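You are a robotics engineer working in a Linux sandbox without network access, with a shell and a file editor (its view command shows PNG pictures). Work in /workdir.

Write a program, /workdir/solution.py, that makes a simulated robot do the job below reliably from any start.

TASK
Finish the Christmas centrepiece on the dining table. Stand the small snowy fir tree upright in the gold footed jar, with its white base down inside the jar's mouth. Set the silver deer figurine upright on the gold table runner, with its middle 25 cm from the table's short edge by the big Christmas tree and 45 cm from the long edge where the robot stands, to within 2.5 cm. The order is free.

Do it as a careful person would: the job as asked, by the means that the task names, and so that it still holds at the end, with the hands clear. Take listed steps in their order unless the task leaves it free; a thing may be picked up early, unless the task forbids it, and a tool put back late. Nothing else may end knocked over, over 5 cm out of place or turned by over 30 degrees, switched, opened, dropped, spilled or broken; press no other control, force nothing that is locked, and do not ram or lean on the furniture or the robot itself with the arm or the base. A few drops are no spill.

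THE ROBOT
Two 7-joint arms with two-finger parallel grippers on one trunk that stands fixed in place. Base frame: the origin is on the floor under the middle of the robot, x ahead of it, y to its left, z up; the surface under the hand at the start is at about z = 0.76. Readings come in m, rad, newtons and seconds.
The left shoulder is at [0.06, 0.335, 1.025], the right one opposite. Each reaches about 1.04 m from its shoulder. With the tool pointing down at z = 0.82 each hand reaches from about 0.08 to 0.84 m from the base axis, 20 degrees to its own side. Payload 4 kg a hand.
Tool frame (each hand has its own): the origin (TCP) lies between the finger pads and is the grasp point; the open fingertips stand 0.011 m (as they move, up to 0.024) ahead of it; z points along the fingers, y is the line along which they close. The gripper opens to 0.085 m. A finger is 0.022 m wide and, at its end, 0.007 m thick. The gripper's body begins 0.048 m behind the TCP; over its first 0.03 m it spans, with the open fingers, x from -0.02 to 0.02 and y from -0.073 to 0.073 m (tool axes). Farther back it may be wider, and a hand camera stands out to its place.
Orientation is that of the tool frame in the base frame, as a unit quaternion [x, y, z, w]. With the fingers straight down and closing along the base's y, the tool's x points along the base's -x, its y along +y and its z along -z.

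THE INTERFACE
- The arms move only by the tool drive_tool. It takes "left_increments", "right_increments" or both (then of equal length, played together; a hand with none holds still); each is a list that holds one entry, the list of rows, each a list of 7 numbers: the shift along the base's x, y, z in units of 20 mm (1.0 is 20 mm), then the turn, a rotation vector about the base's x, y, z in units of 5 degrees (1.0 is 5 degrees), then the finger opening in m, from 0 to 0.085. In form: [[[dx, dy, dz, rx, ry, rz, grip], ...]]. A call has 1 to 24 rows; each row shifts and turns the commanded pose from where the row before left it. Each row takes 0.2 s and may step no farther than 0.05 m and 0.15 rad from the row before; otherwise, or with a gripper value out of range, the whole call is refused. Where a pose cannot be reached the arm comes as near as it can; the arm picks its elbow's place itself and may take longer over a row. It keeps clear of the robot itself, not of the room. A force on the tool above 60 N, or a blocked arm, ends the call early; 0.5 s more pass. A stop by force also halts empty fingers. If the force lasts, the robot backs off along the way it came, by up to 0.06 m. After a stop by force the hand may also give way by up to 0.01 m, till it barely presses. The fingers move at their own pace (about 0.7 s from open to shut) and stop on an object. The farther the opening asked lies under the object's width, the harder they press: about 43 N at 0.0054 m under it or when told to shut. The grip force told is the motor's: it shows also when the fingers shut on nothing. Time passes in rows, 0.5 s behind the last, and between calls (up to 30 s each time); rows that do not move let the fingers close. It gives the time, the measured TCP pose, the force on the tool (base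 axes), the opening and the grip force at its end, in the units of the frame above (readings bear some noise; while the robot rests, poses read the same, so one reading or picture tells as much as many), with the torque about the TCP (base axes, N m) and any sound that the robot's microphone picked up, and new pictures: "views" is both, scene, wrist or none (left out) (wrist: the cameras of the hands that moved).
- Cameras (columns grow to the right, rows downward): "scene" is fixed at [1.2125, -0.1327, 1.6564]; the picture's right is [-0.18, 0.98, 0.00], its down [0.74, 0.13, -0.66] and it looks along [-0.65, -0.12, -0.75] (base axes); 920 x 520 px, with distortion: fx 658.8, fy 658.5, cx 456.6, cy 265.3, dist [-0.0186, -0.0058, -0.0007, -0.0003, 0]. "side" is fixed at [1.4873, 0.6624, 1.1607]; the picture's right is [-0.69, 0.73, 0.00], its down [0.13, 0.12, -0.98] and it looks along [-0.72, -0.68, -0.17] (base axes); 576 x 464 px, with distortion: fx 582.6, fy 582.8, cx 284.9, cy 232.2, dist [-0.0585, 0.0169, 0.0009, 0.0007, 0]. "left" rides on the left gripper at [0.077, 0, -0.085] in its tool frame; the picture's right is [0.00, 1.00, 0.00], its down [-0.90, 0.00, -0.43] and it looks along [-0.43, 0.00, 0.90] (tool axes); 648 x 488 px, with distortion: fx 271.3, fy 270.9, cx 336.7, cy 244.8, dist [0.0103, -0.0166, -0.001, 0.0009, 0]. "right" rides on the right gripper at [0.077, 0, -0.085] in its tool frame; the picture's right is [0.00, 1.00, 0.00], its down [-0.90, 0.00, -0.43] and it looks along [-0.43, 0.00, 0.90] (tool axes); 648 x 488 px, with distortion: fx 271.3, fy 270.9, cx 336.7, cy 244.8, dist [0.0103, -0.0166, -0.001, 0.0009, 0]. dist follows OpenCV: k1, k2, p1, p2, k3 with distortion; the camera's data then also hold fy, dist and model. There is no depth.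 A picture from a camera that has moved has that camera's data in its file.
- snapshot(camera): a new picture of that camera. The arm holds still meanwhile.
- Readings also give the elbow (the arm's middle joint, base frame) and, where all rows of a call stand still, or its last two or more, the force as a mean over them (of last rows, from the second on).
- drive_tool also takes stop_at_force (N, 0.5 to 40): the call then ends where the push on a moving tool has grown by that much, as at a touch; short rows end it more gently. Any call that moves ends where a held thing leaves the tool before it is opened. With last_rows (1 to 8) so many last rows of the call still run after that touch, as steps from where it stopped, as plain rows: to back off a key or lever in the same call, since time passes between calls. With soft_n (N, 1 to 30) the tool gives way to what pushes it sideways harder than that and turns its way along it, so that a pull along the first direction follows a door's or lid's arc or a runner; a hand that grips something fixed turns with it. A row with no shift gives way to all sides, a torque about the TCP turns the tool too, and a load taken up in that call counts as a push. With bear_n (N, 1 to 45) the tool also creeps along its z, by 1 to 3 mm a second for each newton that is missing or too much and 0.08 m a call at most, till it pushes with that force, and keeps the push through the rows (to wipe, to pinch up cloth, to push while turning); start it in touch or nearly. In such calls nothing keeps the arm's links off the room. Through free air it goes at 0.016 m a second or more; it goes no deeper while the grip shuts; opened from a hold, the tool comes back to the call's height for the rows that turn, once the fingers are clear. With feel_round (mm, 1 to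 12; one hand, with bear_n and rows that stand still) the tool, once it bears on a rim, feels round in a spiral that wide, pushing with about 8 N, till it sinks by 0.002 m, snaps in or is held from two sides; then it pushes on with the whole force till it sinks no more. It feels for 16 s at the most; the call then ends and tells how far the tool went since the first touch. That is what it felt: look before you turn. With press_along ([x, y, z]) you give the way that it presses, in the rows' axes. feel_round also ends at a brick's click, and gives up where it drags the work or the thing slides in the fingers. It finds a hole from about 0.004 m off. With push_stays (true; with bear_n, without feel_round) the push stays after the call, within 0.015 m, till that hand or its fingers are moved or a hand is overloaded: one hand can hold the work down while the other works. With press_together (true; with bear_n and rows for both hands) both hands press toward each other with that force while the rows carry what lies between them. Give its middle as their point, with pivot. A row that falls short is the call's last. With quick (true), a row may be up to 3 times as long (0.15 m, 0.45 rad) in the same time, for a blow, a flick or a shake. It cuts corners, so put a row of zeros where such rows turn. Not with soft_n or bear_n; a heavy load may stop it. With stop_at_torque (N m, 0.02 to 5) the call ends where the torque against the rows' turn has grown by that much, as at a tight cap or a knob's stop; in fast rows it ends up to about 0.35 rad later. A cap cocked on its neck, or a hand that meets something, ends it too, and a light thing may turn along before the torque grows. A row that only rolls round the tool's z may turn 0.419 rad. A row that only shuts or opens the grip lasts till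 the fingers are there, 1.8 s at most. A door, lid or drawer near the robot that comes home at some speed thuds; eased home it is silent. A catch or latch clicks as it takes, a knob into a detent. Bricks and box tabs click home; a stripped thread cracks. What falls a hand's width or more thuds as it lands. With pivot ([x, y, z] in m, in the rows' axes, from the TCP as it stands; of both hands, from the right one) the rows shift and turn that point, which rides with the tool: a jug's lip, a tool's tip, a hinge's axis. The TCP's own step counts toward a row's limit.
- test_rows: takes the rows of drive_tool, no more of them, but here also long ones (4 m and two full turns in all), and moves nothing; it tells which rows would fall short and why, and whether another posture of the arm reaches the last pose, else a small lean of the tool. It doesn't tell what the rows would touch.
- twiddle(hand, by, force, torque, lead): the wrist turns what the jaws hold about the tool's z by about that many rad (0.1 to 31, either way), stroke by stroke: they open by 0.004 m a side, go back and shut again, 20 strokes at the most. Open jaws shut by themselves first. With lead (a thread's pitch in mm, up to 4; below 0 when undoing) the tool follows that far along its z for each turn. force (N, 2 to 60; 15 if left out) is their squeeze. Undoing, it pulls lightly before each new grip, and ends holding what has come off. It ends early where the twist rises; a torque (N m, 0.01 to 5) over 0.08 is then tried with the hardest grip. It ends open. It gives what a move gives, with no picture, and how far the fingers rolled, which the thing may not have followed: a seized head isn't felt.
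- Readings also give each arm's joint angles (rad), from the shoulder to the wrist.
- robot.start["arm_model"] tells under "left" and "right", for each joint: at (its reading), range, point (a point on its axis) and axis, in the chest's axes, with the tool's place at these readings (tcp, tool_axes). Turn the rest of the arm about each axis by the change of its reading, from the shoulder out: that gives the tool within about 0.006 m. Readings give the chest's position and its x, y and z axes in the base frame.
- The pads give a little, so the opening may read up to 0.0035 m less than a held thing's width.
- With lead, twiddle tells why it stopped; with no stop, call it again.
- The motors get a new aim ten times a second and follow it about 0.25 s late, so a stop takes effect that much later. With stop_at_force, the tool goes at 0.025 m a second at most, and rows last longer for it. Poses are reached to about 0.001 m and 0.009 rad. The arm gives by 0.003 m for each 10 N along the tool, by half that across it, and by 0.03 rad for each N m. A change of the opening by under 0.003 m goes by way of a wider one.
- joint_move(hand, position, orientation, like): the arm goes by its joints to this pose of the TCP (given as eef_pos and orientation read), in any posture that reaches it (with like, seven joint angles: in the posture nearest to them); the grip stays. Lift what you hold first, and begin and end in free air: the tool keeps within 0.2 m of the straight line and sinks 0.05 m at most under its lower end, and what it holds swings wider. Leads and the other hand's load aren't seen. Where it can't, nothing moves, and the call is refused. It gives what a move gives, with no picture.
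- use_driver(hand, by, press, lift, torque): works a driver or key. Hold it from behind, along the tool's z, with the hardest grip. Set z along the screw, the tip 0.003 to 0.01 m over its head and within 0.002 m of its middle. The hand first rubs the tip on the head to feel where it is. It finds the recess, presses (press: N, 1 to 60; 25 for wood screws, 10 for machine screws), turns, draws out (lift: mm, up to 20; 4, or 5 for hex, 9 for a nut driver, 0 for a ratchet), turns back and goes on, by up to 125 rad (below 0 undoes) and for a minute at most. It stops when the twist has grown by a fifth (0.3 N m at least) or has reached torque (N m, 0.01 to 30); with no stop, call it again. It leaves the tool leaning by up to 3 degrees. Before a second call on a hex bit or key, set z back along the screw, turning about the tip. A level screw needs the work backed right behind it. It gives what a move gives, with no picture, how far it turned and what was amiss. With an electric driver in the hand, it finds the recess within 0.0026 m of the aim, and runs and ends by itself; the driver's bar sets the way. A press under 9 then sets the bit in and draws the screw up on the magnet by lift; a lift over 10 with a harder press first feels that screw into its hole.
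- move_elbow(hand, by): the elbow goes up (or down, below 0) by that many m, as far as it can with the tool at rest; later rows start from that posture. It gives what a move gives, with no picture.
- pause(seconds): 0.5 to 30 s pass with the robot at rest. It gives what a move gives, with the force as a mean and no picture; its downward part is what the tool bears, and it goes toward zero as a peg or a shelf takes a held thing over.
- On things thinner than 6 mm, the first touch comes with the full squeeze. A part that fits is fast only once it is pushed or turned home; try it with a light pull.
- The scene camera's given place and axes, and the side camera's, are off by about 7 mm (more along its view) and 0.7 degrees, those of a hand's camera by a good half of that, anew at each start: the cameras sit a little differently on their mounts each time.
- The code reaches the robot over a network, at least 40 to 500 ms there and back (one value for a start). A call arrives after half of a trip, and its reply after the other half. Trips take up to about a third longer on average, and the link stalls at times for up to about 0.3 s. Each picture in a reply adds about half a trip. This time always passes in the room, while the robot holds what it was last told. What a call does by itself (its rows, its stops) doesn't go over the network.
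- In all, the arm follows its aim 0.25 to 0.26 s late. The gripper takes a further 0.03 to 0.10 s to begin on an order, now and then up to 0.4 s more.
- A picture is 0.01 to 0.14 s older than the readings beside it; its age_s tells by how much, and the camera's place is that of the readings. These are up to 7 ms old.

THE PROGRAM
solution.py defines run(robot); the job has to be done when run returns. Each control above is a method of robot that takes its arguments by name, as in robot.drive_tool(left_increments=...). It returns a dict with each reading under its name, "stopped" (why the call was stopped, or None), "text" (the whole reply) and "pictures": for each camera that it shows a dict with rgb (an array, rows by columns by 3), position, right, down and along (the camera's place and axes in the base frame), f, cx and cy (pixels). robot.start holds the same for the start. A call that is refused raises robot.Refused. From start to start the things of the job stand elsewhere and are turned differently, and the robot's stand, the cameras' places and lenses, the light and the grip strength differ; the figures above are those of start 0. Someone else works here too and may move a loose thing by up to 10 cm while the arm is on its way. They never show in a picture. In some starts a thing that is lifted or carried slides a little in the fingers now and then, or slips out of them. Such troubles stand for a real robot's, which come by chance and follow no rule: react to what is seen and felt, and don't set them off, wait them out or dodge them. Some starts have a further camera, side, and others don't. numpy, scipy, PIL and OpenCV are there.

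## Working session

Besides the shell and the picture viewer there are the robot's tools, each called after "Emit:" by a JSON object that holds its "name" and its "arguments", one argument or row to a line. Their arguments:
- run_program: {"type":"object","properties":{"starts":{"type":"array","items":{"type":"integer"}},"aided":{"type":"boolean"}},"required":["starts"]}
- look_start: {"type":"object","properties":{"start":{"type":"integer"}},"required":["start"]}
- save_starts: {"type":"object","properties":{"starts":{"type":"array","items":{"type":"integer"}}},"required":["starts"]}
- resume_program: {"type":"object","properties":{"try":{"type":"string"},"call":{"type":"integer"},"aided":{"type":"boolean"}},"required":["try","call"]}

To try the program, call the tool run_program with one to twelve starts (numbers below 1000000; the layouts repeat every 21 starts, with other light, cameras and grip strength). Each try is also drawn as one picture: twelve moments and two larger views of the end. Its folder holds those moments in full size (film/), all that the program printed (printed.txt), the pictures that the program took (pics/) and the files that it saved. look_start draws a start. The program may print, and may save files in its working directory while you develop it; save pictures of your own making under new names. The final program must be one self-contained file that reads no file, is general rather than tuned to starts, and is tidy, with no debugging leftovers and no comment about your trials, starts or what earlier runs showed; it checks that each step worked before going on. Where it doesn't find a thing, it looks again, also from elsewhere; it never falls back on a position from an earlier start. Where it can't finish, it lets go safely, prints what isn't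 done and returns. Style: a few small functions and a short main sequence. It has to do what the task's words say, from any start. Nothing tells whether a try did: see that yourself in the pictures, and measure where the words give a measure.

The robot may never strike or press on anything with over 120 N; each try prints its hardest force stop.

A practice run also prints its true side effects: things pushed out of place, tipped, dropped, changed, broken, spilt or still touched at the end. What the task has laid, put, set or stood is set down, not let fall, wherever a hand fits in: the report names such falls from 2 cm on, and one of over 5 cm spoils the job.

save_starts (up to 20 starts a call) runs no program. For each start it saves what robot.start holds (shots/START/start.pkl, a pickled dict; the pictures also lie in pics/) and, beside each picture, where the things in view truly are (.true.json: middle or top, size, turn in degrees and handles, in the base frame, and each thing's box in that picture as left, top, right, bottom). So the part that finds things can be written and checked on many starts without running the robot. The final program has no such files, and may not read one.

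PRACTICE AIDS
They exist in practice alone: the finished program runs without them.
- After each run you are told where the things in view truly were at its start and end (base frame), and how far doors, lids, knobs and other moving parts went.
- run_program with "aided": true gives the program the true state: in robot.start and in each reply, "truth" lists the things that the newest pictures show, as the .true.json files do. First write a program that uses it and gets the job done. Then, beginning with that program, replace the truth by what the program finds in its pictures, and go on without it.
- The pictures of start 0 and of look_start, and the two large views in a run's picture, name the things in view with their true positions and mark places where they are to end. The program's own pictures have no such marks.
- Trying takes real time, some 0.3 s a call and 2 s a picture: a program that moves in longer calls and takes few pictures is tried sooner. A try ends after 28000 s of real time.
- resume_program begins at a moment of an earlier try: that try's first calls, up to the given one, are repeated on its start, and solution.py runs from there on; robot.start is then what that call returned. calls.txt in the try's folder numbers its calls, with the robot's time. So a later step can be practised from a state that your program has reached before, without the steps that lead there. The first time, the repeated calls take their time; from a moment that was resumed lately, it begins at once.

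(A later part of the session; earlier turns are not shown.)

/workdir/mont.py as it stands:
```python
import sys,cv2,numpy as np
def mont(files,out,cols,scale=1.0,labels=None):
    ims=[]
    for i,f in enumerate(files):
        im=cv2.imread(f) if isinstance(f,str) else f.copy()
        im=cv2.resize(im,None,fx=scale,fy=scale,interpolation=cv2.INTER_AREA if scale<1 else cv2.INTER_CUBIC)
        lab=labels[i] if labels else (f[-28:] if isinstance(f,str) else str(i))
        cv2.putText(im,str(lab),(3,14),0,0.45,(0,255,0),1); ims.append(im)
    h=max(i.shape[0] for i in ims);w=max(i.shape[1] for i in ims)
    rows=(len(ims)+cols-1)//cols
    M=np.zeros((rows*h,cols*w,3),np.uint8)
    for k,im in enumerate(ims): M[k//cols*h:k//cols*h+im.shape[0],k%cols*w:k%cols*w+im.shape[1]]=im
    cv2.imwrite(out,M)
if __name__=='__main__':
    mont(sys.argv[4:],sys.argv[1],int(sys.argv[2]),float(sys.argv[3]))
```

View /workdir/v/a.png

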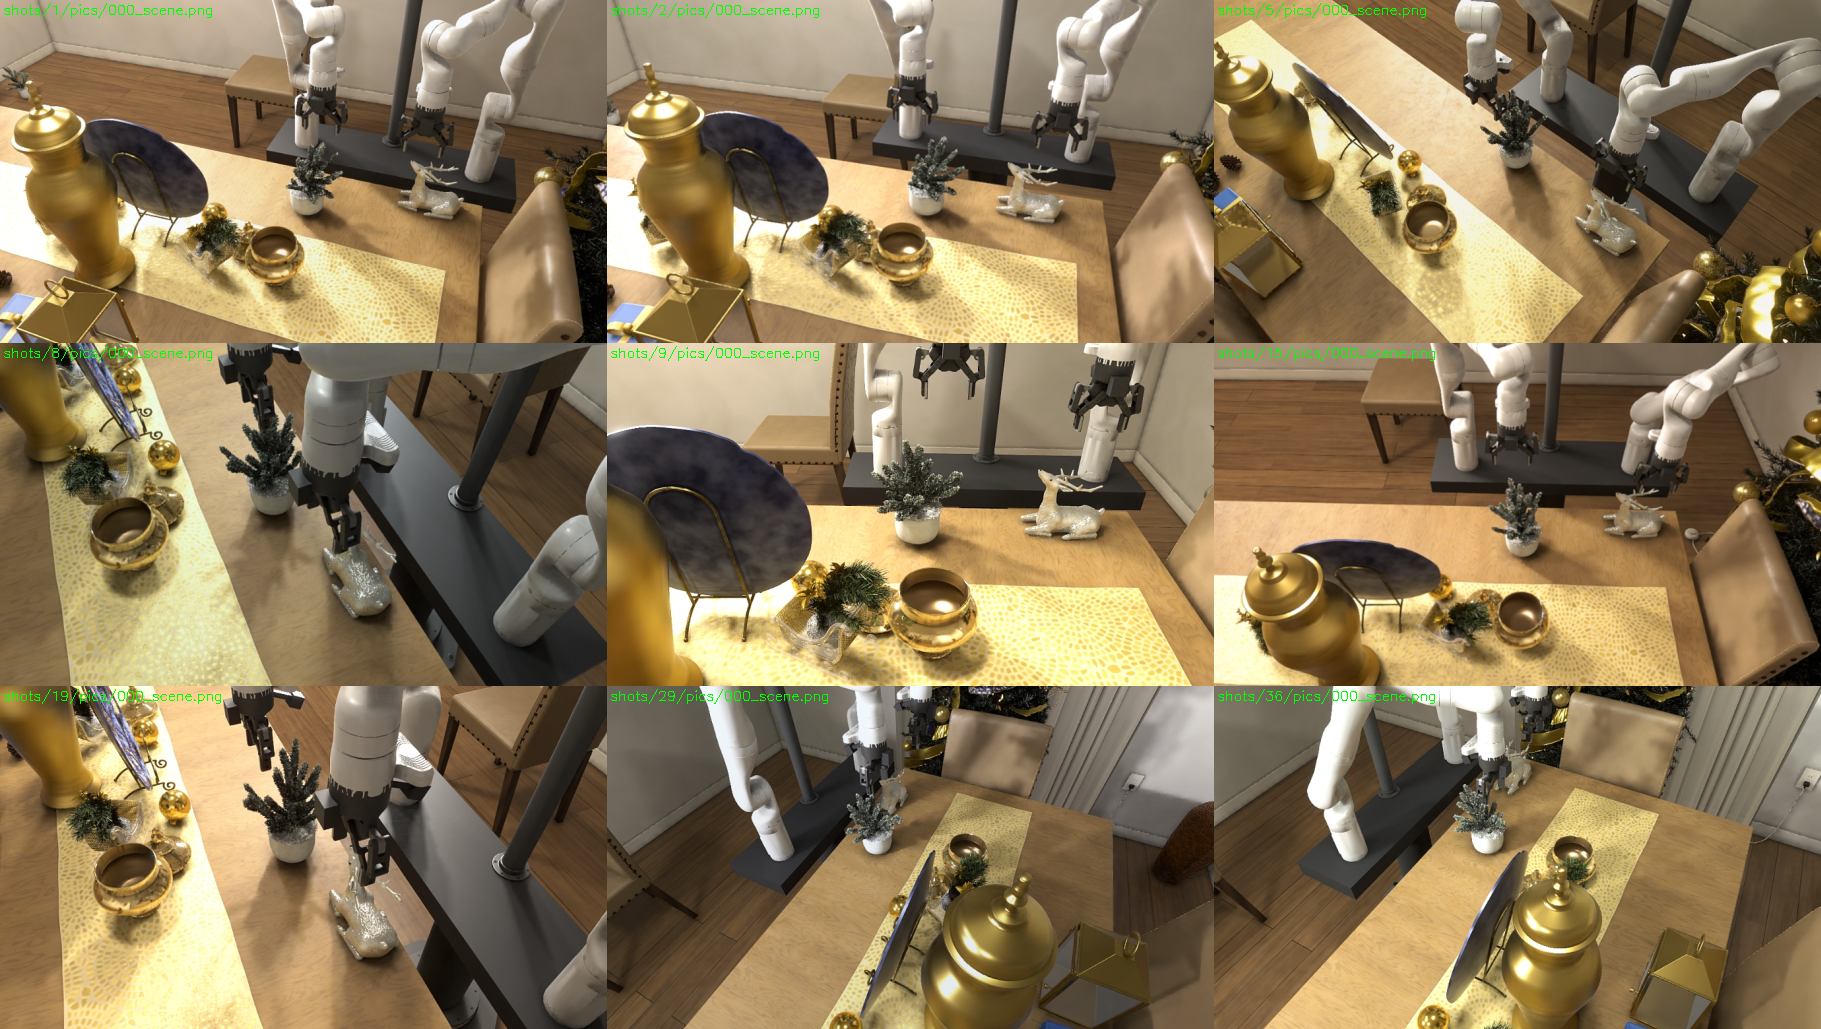

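View /workdir/v/b.png

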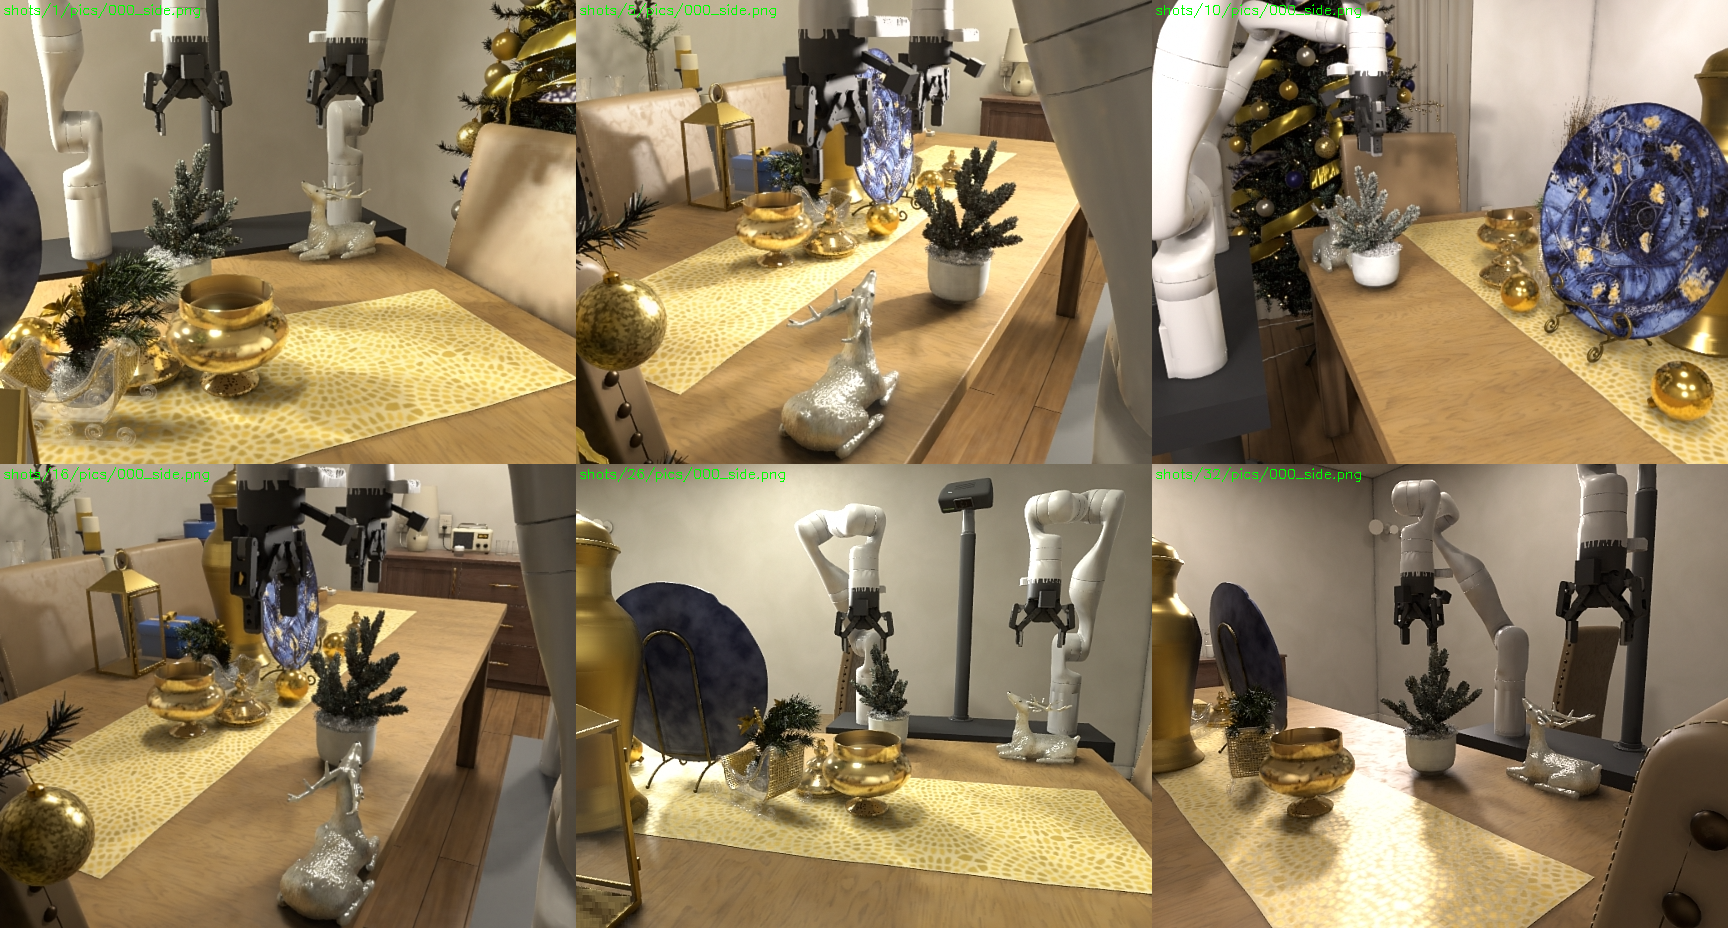

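```bash
cd /workdir; cat > lib0.py <<'E'
import numpy as np, cv2, pickle
from scipy.spatial.transform import Rotation as Rot
def tool_axes(heading,pitch,over=False):
    """heading/pitch in deg of the pointing direction; over: camera on the upper/far side"""
    h,p=np.radians([heading,pitch])
    z=np.array([np.cos(h)*np.cos(p),np.sin(h)*np.cos(p),-np.sin(p)])
    y=np.array([-np.sin(h),np.cos(h),0.])*(-1 if over else 1)
    return Rot.from_matrix(np.column_stack([np.cross(y,z),y,z]))
class Bot:
    def __init__(s,robot):
        s.r=robot; s.now=robot.start; s.grip={'left':.085,'right':.085}; s.log=[]
    def pose(s,h): return np.array(s.now[h+'_eef_pos']),Rot.from_quat(s.now[h+'_orientation'])
    def go(s,h,pos=None,rot=None,grip=None,step=.04,turn=.14,**kw):
        p,r=s.pose(h)
        pos=p if pos is None else np.array(pos,float); rot=r if rot is None else rot
        if grip is not None: s.grip[h]=grip
        d=pos-p; w=(rot*r.inv()).as_rotvec()
        n=int(max(1,np.ceil(np.linalg.norm(d)/step),np.ceil(np.linalg.norm(w)/turn)))
        row=[*map(float,d/n/.02),*map(float,np.degrees(w)/n/5),s.grip[h]]
        while n>0:
            s.now=s.r.drive_tool(**{h+'_increments':[[row]*min(n,24)]},**kw); n-=24
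            if s.now['stopped']: print('STOP',s.now['stopped']); break
        p,r=s.pose(h)
        print(h,'t',s.now['t'],'to',pos.round(3),'err',(p-pos).round(4),round(np.degrees((rot*r.inv()).magnitude()),1),'F',s.now[h+'_ft_force'],'T',s.now[h+'_torque'],'gap',s.now[h+'_finger_gap'],s.now[h+'_grip_force'],'q',s.now[h+'_joint angles'])
    def snap(s,c,tag=''):
        r=s.r.snapshot(camera=c); pic=r['pictures'][c]
        s.log.append(dict(tag=tag,cam=c,pic=pic,truth=r.get('truth'),now={k:v for k,v in s.now.items() if k not in('pictures','truth')}))
        return pic
    def save(s): pickle.dump(s.log,open('log.pkl','wb'))
E
cat > p1.py <<'E'
def run(robot):
    b=Bot(robot)
    print(robot.start.get('truth'))
    T={t['name']:t for t in robot.start['truth']}
    tree=np.array(T['small snowy fir tree']['centre']); deer=np.array(T['deer figurine']['centre'])
    def view(h,target,dist,heading,pitch,over):
        R=tool_axes(heading,pitch,over)
        cam=np.array(target)-dist*R.apply([-.1,0,.995])
        b.go(h,cam-R.apply([.077,0,-.085]),R); b.snap(h)
    for h in('left','right'):
        p,r=b.pose(h); b.go(h,[p[0],p[1],1.17])
    b.go('right',[.4,-.35,1.17],tool_axes(0,90)); b.snap('right')
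    print(b.now['text'])
    b.go('right',None,tool_axes(-20,90))
    b.go('left',None,tool_axes(20,90))
    b.go('left',None,tool_axes(0,90))
    b.go('right',None,tool_axes(0,90))
    view('left',deer,.25,0,90,False)
    view('left',deer,.25,0,65,False)
    view('right',[.84,-.198,.85],.55,10,55,False)
    b.save()
E
cat lib0.py p1.py > solution.py
```

```text
(no output)
```

Emit:
{"name": "run_program", "arguments": {
  "starts": [2],
  "aided": true
}}

```text
start 2: the program ran to its end; ended at 17 s after 14 calls; force stops 0; side effects: none; picture: runs/003_start2/film.png
truly, at the start (base frame, m): small snowy fir tree middle [0.553, -0.122, 0.905], turned -90.0 degrees; deer figurine middle [0.469, 0.164, 0.844], turned -90.0 degrees; table runner middle [0.846, -0.613, 0.761], its own corners [[0.673, 0.305, 0.761], [0.672, -1.527, 0.761], [1.017, -1.529, 0.761], [1.017, 0.302, 0.761]], 100% lying open; glitter bauble middle [0.496, 0.513, 1.035], turned -11.0 degrees; hammered ball ornament middle [0.716, -0.397, 0.798], turned -120.0 degrees; jar lid middle [0.77, -0.257, 0.816], turned -50.0 degrees; pine sprig middle [0.881, -0.303, 0.913], turned -115.0 degrees; footed jar middle [0.84, -0.148, 0.829], turned -90.0 degrees; tuft of snow batting middle [0.866, -0.332, 0.823]; bauble middle [0.394, 0.611, 0.912], turned -28.0 degrees; toy sleigh middle [0.857, -0.349, 0.831], turned -115.0 degrees
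truly, at the end (base frame, m): small snowy fir tree middle [0.553, -0.122, 0.905], turned -90.0 degrees; deer figurine middle [0.469, 0.164, 0.844], turned -90.0 degrees; table runner middle [0.846, -0.613, 0.761], its own corners [[0.673, 0.305, 0.761], [0.672, -1.527, 0.761], [1.017, -1.529, 0.761], [1.017, 0.302, 0.761]], 100% lying open; glitter bauble middle [0.496, 0.513, 1.035], turned -11.0 degrees; pine sprig middle [0.881, -0.303, 0.913], turned -115.0 degrees
 -0.0001] 0.2 F [0.4, -0.3, -0.2] T [0.02, 0.03, -0.01] gap 0.0852 0.1 q [-0.061, 0.445, -0.654, 0.972, 0.272, 1.798, 2.66]
right t 3.0 to [ 0.501 -0.212  1.17 ] err [0.0015 0.0019 0.0024] 0.1 F [0.3, 1.0, 0.4] T [0.02, 0.01, -0.01] gap 0.085 0.0 q [-0.201, 0.487, -0.925, 0.981, 0.396, 1.827, 2.583]
right t 4.8 to [ 0.4  -0.35  1.17] err [-0.004  -0.0017  0.0008] 0.4 F [-0.9, 1.0, 0.2] T [-0.06, -0.02, 0.01] gap 0.085 0.1 q [-0.988, 0.148, -1.082, 1.379, 0.129, 1.686, 3.067]
t: 4.8
left_eef_pos: [0.5048, 0.1993, 1.1701]
left_orientation: [0.0, 1.0, 0.0, 0.0]
left_ft_force: [1.2, 0.2, 1.2]
left_torque: [0.02, 0.0, -0.02]
left_finger_gap: 0.0852
left_grip_force: 0.0
left_joint angles: [-0.059, 0.445, -0.654, 0.97, 0.272, 1.801, 2.658]
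left_elbow: [0.2386, 0.3451, 1.4064]
right_eef_pos: [0.396, -0.3517, 1.1708]
right_orientation: [0.0, 1.0, 0.001, 0.003]
right_ft_force: [-0.9, 1.0, 0.2]
right_torque: [-0.06, -0.02, 0.01]
right_finger_gap: 0.085
right_grip_force: 0.1
right_joint angles: [-0.988, 0.148, -1.082, 1.379, 0.129, 1.686, 3.067]
right_elbow: [0.0848, -0.3819, 1.4435]
right joints allow a turn about the tool's z of: [6.109, 0.0]
chest position: [-0.0001, 0.0001, 1.0248]
chest axes: [[1.0, 0.0, 0.0], [0.0, 1.0, 0.0], [0.0, 0.0, 1.0]]
right t 6.5 to [ 0.396 -0.352  1.171] err [ 0.0014 -0.0003 -0.0025] 0.4 F [0.5, -0.3, 0.0] T [0.01, 0.04, 0.01] gap 0.085 0.1 q [-0.92, 0.15, -1.009, 1.377, 0.127, 1.689, 2.717]
left t 7.8 to [0.505 0.199 1.17 ] err [0.0006 0.0006 0.0012] 0.2 F [-0.7, -0.1, 0.7] T [0.02, -0.02, 0.01] gap 0.0852 0.0 q [-0.021, 0.435, -0.578, 0.963, 0.239, 1.801, 2.332]
left t 9.1 to [0.505 0.2   1.171] err [ 0.0003  0.0003 -0.0017] 0.3 F [-0.5, -0.9, -1.1] T [0.01, 0.01, 0.0] gap 0.0852 0.1 q [-0.061, 0.447, -0.654, 0.969, 0.274, 1.801, 2.665]
right t 10.4 to [ 0.397 -0.352  1.168] err [0.0004 0.0005 0.0001] 0.5 F [-0.3, 0.6, 0.6] T [-0.01, -0.02, 0.02] gap 0.085 0.0 q [-0.967, 0.154, -1.066, 1.382, 0.134, 1.681, 3.068]
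left t 12.4 to [0.521 0.164 1.008] err [-0.0028 -0.0014 -0.0021] 0.3 F [0.7, 0.0, 0.8] T [-0.02, 0.0, 0.01] gap 0.0852 0.0 q [-0.031, 0.539, -0.637, 1.375, 0.319, 1.333, 2.531]
left t 14.2 to [0.447 0.164 1.014] err [0.0034 0.0001 0.0023] 0.6 F [0.8, -2.2, 0.5] T [0.06, 0.08, 0.03] gap 0.0852 0.1 q [-0.047, 0.105, -0.656, 1.976, 0.443, 0.754, 2.269]
right t 16.6 to [ 0.597 -0.241  1.241] err [ 0.0008 -0.0025  0.003 ] 0.3 F [0.5, -0.5, -0.1] T [0.0, 0.02, 0.04] gap 0.085 0.1 q [-0.613, 0.265, -1.072, 1.23, 0.375, 1.18, 2.902]
```

```bash
cd /workdir; ls runs/003_start2 runs/003_start2/pics; cat runs/003_start2/calls.txt | head -20; python3 mont.py v/a.png 2 1.4 $(ls runs/003_start2/pics/*.png | tail -4)
```

```text
runs/003_start2:
calls.txt
film
film.png
log.pkl
pics
printed.txt
solution.py

runs/003_start2/pics:
000_left.json
000_left.png
000_right.json
000_right.png
000_scene.json
000_scene.png
000_side.json
000_side.png
004_right.json
004_right.png
012_left.json
012_left.png
014_left.json
014_left.png
017_right.json
017_right.png
1 1.5 s drive_tool
2 3.0 s drive_tool
3 4.8 s drive_tool
4 5.0 s snapshot
5 6.5 s drive_tool
6 7.8 s drive_tool
7 9.1 s drive_tool
8 10.4 s drive_tool
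9 12.4 s drive_tool
10 12.6 s snapshot
11 14.2 s drive_tool
12 14.4 s snapshot
13 16.6 s drive_tool
14 16.8 s snapshot
```

View /workdir/v/a.png

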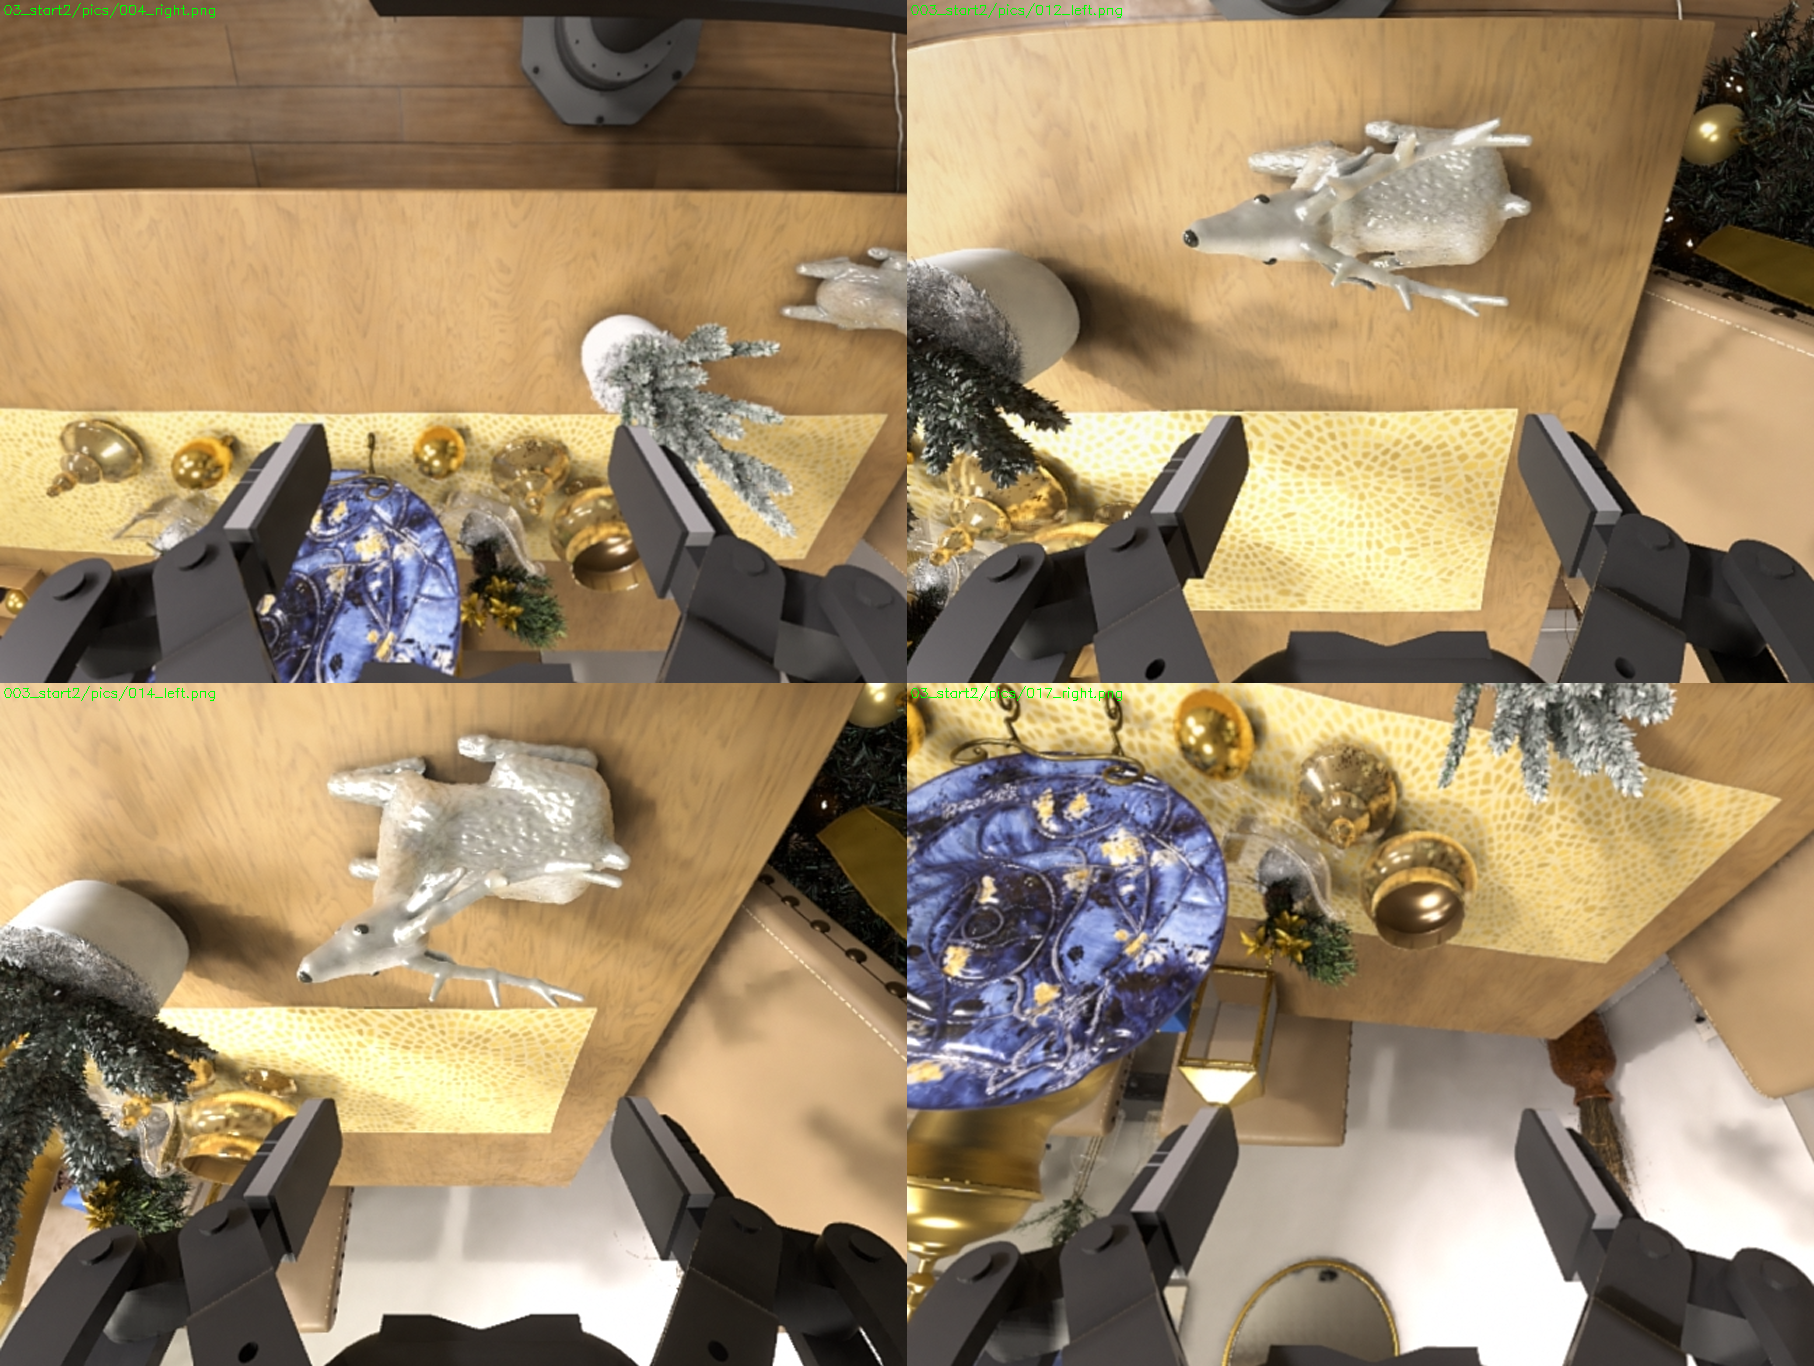

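```bash
cd /workdir; python3 - <<'E'
import pickle,numpy as np
L=[];R=[]
for s in range(40):
    d=pickle.load(open(f'shots/{s}/start.pkl','rb')); L.append(d['left_joint angles']);R.append(d['right_joint angles'])
for A in (L,R): print(np.min(A,0),np.max(A,0))
E
cat > p1.py <<'E'
def run(robot):
    b=Bot(robot)
    T={t['name']:t for t in robot.start['truth']}
    tree=np.array(T['small snowy fir tree']['centre']); deer=np.array(T['deer figurine']['centre']); jar=np.array([.84,-.148,.85])
    def view(h,target,dist,heading,pitch,over=True):
        R=tool_axes(heading,pitch,over)
        cam=np.array(target)-dist*R.apply([-.1,0,.995])
        b.go(h,cam-R.apply([.077,0,-.085]),R); p=b.pose(h)[0]
        b.now=robot.pause(seconds=1.0); print('  settle',(b.pose(h)[0]-p).round(4)); b.snap(h)
    for h in('left','right'):
        p,r=b.pose(h); b.go(h,[p[0],p[1],1.17])
    b.go('right',[.42,-.35,1.17],tool_axes(-90,90)); b.snap('right')
    b.go('right',[.42,-.35,1.17],tool_axes(0,80,True)); b.snap('right')
    for hd in (0,60,120,180): view('left',deer,.26,hd,90,False)
    for hd,p in((0,110),(0,70),(0,50),(0,35),(-20,25),(-40,35),(-50,60),(-90,70),(-60,100),(0,90),(40,60),(20,30),(0,50)): view('left',deer,.27,hd,p)
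    b.go('left',[.5,.2,1.15],tool_axes(-30,45,True))
    for hd,p in((-50,20),(-70,25),(-90,30),(-60,50)): view('left',tree,.36,hd,p)
    for hd,p in((-50,50),(-70,35),(-50,25)): view('left',jar,.36,hd,p)
    b.go('left',[.45,.3,1.2],tool_axes(0,70,True))
    for hd,p in((30,90),(30,70),(30,50),(0,50),(0,25),(0,5),(30,5),(60,5),(80,15),(60,40),(30,30)): view('right',tree,.36,hd,p)
    b.save()
E
cat lib0.py p1.py > solution.py
```

```text
[-0.726 -0.723 -1.328  1.251  0.077  1.326  2.307] [2.323 0.564 1.501 1.616 0.721 1.583 2.749]
[-0.813  0.246 -1.541  1.21  -0.394  1.363 -2.806] [0.553 0.586 0.89  1.59  0.564 1.597 2.627]
```

Emit:
{"name": "run_program", "arguments": {
  "starts": [2],
  "aided": true
}}

```text
start 2: the program ran to its end; ended at 148 s after 113 calls; force stops 0; side effects: none; picture: runs/004_start2/film.png
truly, at the start (base frame, m): small snowy fir tree middle [0.553, -0.122, 0.905], turned -90.0 degrees; deer figurine middle [0.469, 0.164, 0.844], turned -90.0 degrees; table runner middle [0.846, -0.613, 0.761], its own corners [[0.673, 0.305, 0.761], [0.672, -1.527, 0.761], [1.017, -1.529, 0.761], [1.017, 0.302, 0.761]], 100% lying open; glitter bauble middle [0.496, 0.513, 1.035], turned -11.0 degrees; hammered ball ornament middle [0.716, -0.397, 0.798], turned -120.0 degrees; jar lid middle [0.77, -0.257, 0.816], turned -50.0 degrees; pine sprig middle [0.881, -0.303, 0.913], turned -115.0 degrees; footed jar middle [0.84, -0.148, 0.829], turned -90.0 degrees; tuft of snow batting middle [0.866, -0.332, 0.823]; bauble middle [0.394, 0.611, 0.912], turned -28.0 degrees; toy sleigh middle [0.857, -0.349, 0.831], turned -115.0 degrees
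truly, at the end (base frame, m): small snowy fir tree middle [0.553, -0.122, 0.905], turned -90.0 degrees; deer figurine middle [0.469, 0.164, 0.844], turned -90.0 degrees; table runner middle [0.846, -0.613, 0.761], its own corners [[0.673, 0.305, 0.761], [0.672, -1.527, 0.761], [1.017, -1.529, 0.761], [1.017, 0.302, 0.761]], 100% lying open; glitter bauble middle [0.496, 0.513, 1.035], turned -11.0 degrees; bauble middle [0.632, 0.651, 1.322], turned 10.0 degrees; bauble middle [0.394, 0.611, 0.912], turned -28.0 degrees
to [0.45 0.3  1.2 ] err [ 0.0002  0.0021 -0.0007] 0.2 F [-0.7, -0.3, 0.0] T [0.03, 0.04, 0.01] gap 0.0852 0.1 q [1.962, 0.201, 2.196, 1.51, 2.904, -1.407, -2.934]
right t 113.1 to [ 0.517 -0.142  1.178] err [-0.0021 -0.0001 -0.0027] 0.2 F [-0.8, -0.5, -0.4] T [-0.02, 0.0, -0.01] gap 0.085 0.0 q [0.119, 0.527, -0.623, 0.815, 0.314, 1.871, -0.051]
  settle [ 0.0006 -0.0005  0.001 ]
right t 116.7 to [ 0.439 -0.188  1.148] err [-0.      0.0011  0.0018] 0.1 F [-0.6, -0.2, 0.4] T [0.01, 0.0, -0.01] gap 0.085 0.0 q [-0.358, -0.019, -0.637, 1.602, -0.096, 1.216, 0.258]
  settle [0.0001 0.0004 0.    ]
right t 120.1 to [ 0.374 -0.226  1.088] err [-0.0005 -0.0002 -0.    ] 0.3 F [-0.2, -0.6, -1.1] T [-0.03, -0.05, -0.05] gap 0.085 0.1 q [-0.028, -0.391, -0.028, 2.251, -0.527, 0.721, 0.822]
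  settle [ 0.0005 -0.0013  0.    ]
right t 123.9 to [ 0.346 -0.122  1.088] err [ 0.0033  0.0019 -0.0005] 0.3 F [0.7, -0.1, 0.0] T [-0.03, -0.03, 0.0] gap 0.085 0.0 q [-0.808, -0.834, -0.895, 2.082, -0.661, 0.948, 0.065]
  settle [-0.0001 -0.0006  0.0002]
right t 127.5 to [ 0.288 -0.122  0.983] err [-0.0037  0.0001  0.0035] 0.5 F [-0.8, 0.1, -0.4] T [0.01, 0.02, 0.01] gap 0.085 0.1 q [-0.497, -1.403, -1.136, 2.532, -1.014, 0.532, -0.108]
  settle [0.0002 0.0003 0.0001]
right t 130.4 to [ 0.277 -0.122  0.888] err [0.0073 0.0004 0.0989] 20.0 F [0.4, 0.2, 0.1] T [0.02, 0.0, 0.03] gap 0.085 0.2 q [-0.499, -1.393, -1.133, 2.531, -1.011, 0.534, -0.103]
  settle [0. 0. 0.]
right t 133.4 to [ 0.314 -0.26   0.888] err [-0.0296  0.1383  0.0989] 36.0 F [-0.5, -0.2, -0.3] T [0.01, 0.05, 0.0] gap 0.085 0.1 q [-0.499, -1.393, -1.133, 2.531, -1.011, 0.534, -0.103]
  settle [0. 0. 0.]
right t 136.4 to [ 0.415 -0.361  0.888] err [-0.1305  0.2392  0.0989] 63.0 F [-0.3, 0.5, 0.2] T [0.02, 0.02, 0.01] gap 0.085 0.1 q [-0.499, -1.393, -1.133, 2.531, -1.011, 0.534, -0.103]
  settle [0. 0. 0.]
right t 139.4 to [ 0.505 -0.392  0.936] err [-0.2207  0.2707  0.0508] 80.7 F [0.9, 0.2, -0.2] T [-0.04, -0.01, 0.01] gap 0.085 0.1 q [-0.499, -1.393, -1.133, 2.531, -1.011, 0.534, -0.103]
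  settle [0. 0. 0.]
right t 142.4 to [ 0.435 -0.326  1.049] err [-0.1506  0.2045 -0.0623] 61.8 F [-0.5, -0.5, 1.0] T [-0.01, 0.0, -0.01] gap 0.085 0.1 q [-0.499, -1.393, -1.133, 2.531, -1.011, 0.534, -0.103]
  settle [0. 0. 0.]
right t 145.4 to [ 0.33  -0.251  1.006] err [-0.0457  0.1289 -0.0192] 30.5 F [-1.2, 0.0, 0.7] T [0.03, -0.01, -0.02] gap 0.085 0.2 q [-0.499, -1.393, -1.133, 2.531, -1.011, 0.534, -0.103]
  settle [0. 0. 0.]
```

```bash
cd /workdir; grep -v settle runs/004_start2/printed.txt | sed 's/F .* q/q/' | head -30; python3 mont.py v/a.png 6 0.5 $(ls runs/004_start2/pics/*.png | tail -n +5| head -30)
```

```text
left t 1.5 to [0.505 0.2   1.17 ] err [-0.0002 -0.0011  0.0004] 0.2 q [-0.059, 0.445, -0.654, 0.97, 0.272, 1.799, 2.658]
right t 3.0 to [ 0.501 -0.212  1.17 ] err [0.0013 0.0018 0.0028] 0.1 q [-0.201, 0.487, -0.925, 0.981, 0.396, 1.827, 2.583]
right t 6.1 to [ 0.42 -0.35  1.17] err [-0.0023 -0.002  -0.0014] 0.2 q [-0.553, 0.141, -0.586, 1.339, 0.079, 1.681, 1.553]
right t 9.6 to [ 0.42 -0.35  1.17] err [ 0.0011  0.0001 -0.0014] 0.4 q [-0.518, 0.002, -0.44, 1.48, -0.019, 1.487, 0.077]
left t 11.6 to [0.52  0.164 1.018] err [0.0022 0.0019 0.0008] 0.1 q [-0.037, 0.536, -0.639, 1.337, 0.316, 1.372, 2.545]
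left t 16.0 to [0.494 0.208 1.018] err [-0.003  -0.0017 -0.0017] 0.2 q [-0.005, 0.394, -0.412, 1.499, 0.162, 1.281, 1.669]
left t 20.4 to [0.444 0.208 1.018] err [ 0.0007  0.0005 -0.0003] 0.2 q [0.127, 0.269, -0.225, 1.648, 0.061, 1.234, 0.681]
left t 24.8 to [0.418 0.164 1.018] err [-0.0005  0.0004 -0.0008] 0.3 q [0.356, 0.239, -0.098, 1.682, 0.026, 1.218, -0.459]
left t 28.2 to [0.485 0.164 1.034] err [ 0.0008 -0.0004  0.001 ] 0.4 q [0.262, 0.621, -0.075, 1.086, -0.072, 1.763, -0.333]
left t 32.1 to [0.359 0.164 0.999] err [-0.0011 -0.0012  0.0003] 0.2 q [0.522, -0.04, -0.185, 2.124, 0.305, 0.812, -0.894]
left t 36.3 to [0.313 0.164 0.953] err [0.0014 0.0013 0.0002] 0.3 q [0.52, -0.002, -0.705, 2.52, 1.147, 0.724, -2.164]
left t 39.6 to [0.29  0.164 0.908] err [0.0228 0.0001 0.0418] 14.1 q [0.304, 0.042, -0.972, 2.527, 1.197, 0.778, -2.25]
left t 42.6 to [0.293 0.228 0.876] err [ 0.02   -0.0641  0.074 ] 31.4 q [0.305, 0.042, -0.97, 2.527, 1.197, 0.778, -2.25]
left t 45.5 to [0.332 0.279 0.908] err [-0.0191 -0.115   0.0419] 42.6 q [0.305, 0.042, -0.97, 2.527, 1.197, 0.778, -2.25]
left t 48.6 to [0.382 0.268 0.978] err [-0.0688 -0.102  -0.0276] 50.8 q [0.295, 0.03, -0.963, 2.534, 1.204, 0.756, -2.238]
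left t 52.4 to [0.469 0.274 0.999] err [-0.1496 -0.1052 -0.0447] 87.8 q [-0.351, -0.202, -1.279, 2.527, 1.007, 0.408, -1.784]
left t 58.1 to [0.46  0.179 1.034] err [ 0.0017 -0.0003 -0.0003] 0.4 q [0.188, 0.438, -0.372, 1.386, 0.234, 1.504, 0.476]
left t 62.5 to [0.419 0.164 1.028] err [-0.0002  0.0001 -0.0002] 0.2 q [0.271, 0.243, -0.204, 1.648, 0.052, 1.26, -0.487]
left t 66.9 to [0.365 0.077 0.978] err [ 0.0015  0.0012 -0.0005] 0.8 q [1.269, 0.333, 0.246, 1.847, 0.501, 1.107, -1.993]
left t 70.6 to [0.296 0.101 0.893] err [-0.0009  0.0005  0.0006] 0.1 q [1.777, 0.668, 0.213, 2.285, 1.026, 1.019, -2.862]
left t 74.7 to [0.313 0.164 0.953] err [-0.0003 -0.0005  0.0001] 0.4 q [0.995, -0.009, -0.262, 2.536, 1.147, 0.738, -2.192]
left t 79.3 to [0.5  0.2  1.15] err [-0.0025  0.0002  0.0012] 0.3 q [1.836, -0.653, 0.976, 1.955, 0.918, 0.895, -0.571]
left t 82.3 to [0.379 0.085 0.96 ] err [0.0545 0.0544 0.0832] 14.0 q [1.941, -0.777, 1.129, 2.531, 1.986, 0.545, -1.529]
left t 86.0 to [0.462 0.127 0.983] err [ 0.0013 -0.0022  0.0007] 0.3 q [2.056, -0.976, 1.773, 2.299, 2.279, -0.169, -0.991]
left t 89.7 to [0.553 0.135 1.006] err [-0.0005 -0.0014 -0.0006] 0.5 q [2.41, -0.862, 2.175, 1.623, 2.684, -0.97, -1.318]
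left t 93.5 to [0.449 0.057 1.088] err [0.0005 0.0024 0.0034] 0.4 q [2.41, -0.021, 2.124, 1.941, 2.478, -0.766, -1.991]
left t 97.7 to [0.707 0.011 1.033] err [-0.0375  0.0067  0.0049] 1.8 q [3.063, -0.595, 2.559, 1.405, 3.054, -0.618, -2.508]
left t 101.3 to [0.755 0.084 0.973] err [ 0.0005 -0.0017  0.0016] 0.3 q [2.719, -1.075, 2.168, 1.162, 3.039, -0.744, -1.85]
left t 105.4 to [0.67  0.055 0.928] err [-0.0005 -0.0011  0.0006] 0.2 q [2.536, -1.208, 1.894, 1.936, 2.766, 0.314, -1.588]
left t 111.0 to [0.45 0.3  1.2 ] err [ 0.0002  0.0021 -0.0007] 0.2 q [1.962, 0.201, 2.196, 1.51, 2.904, -1.407, -2.934]
```

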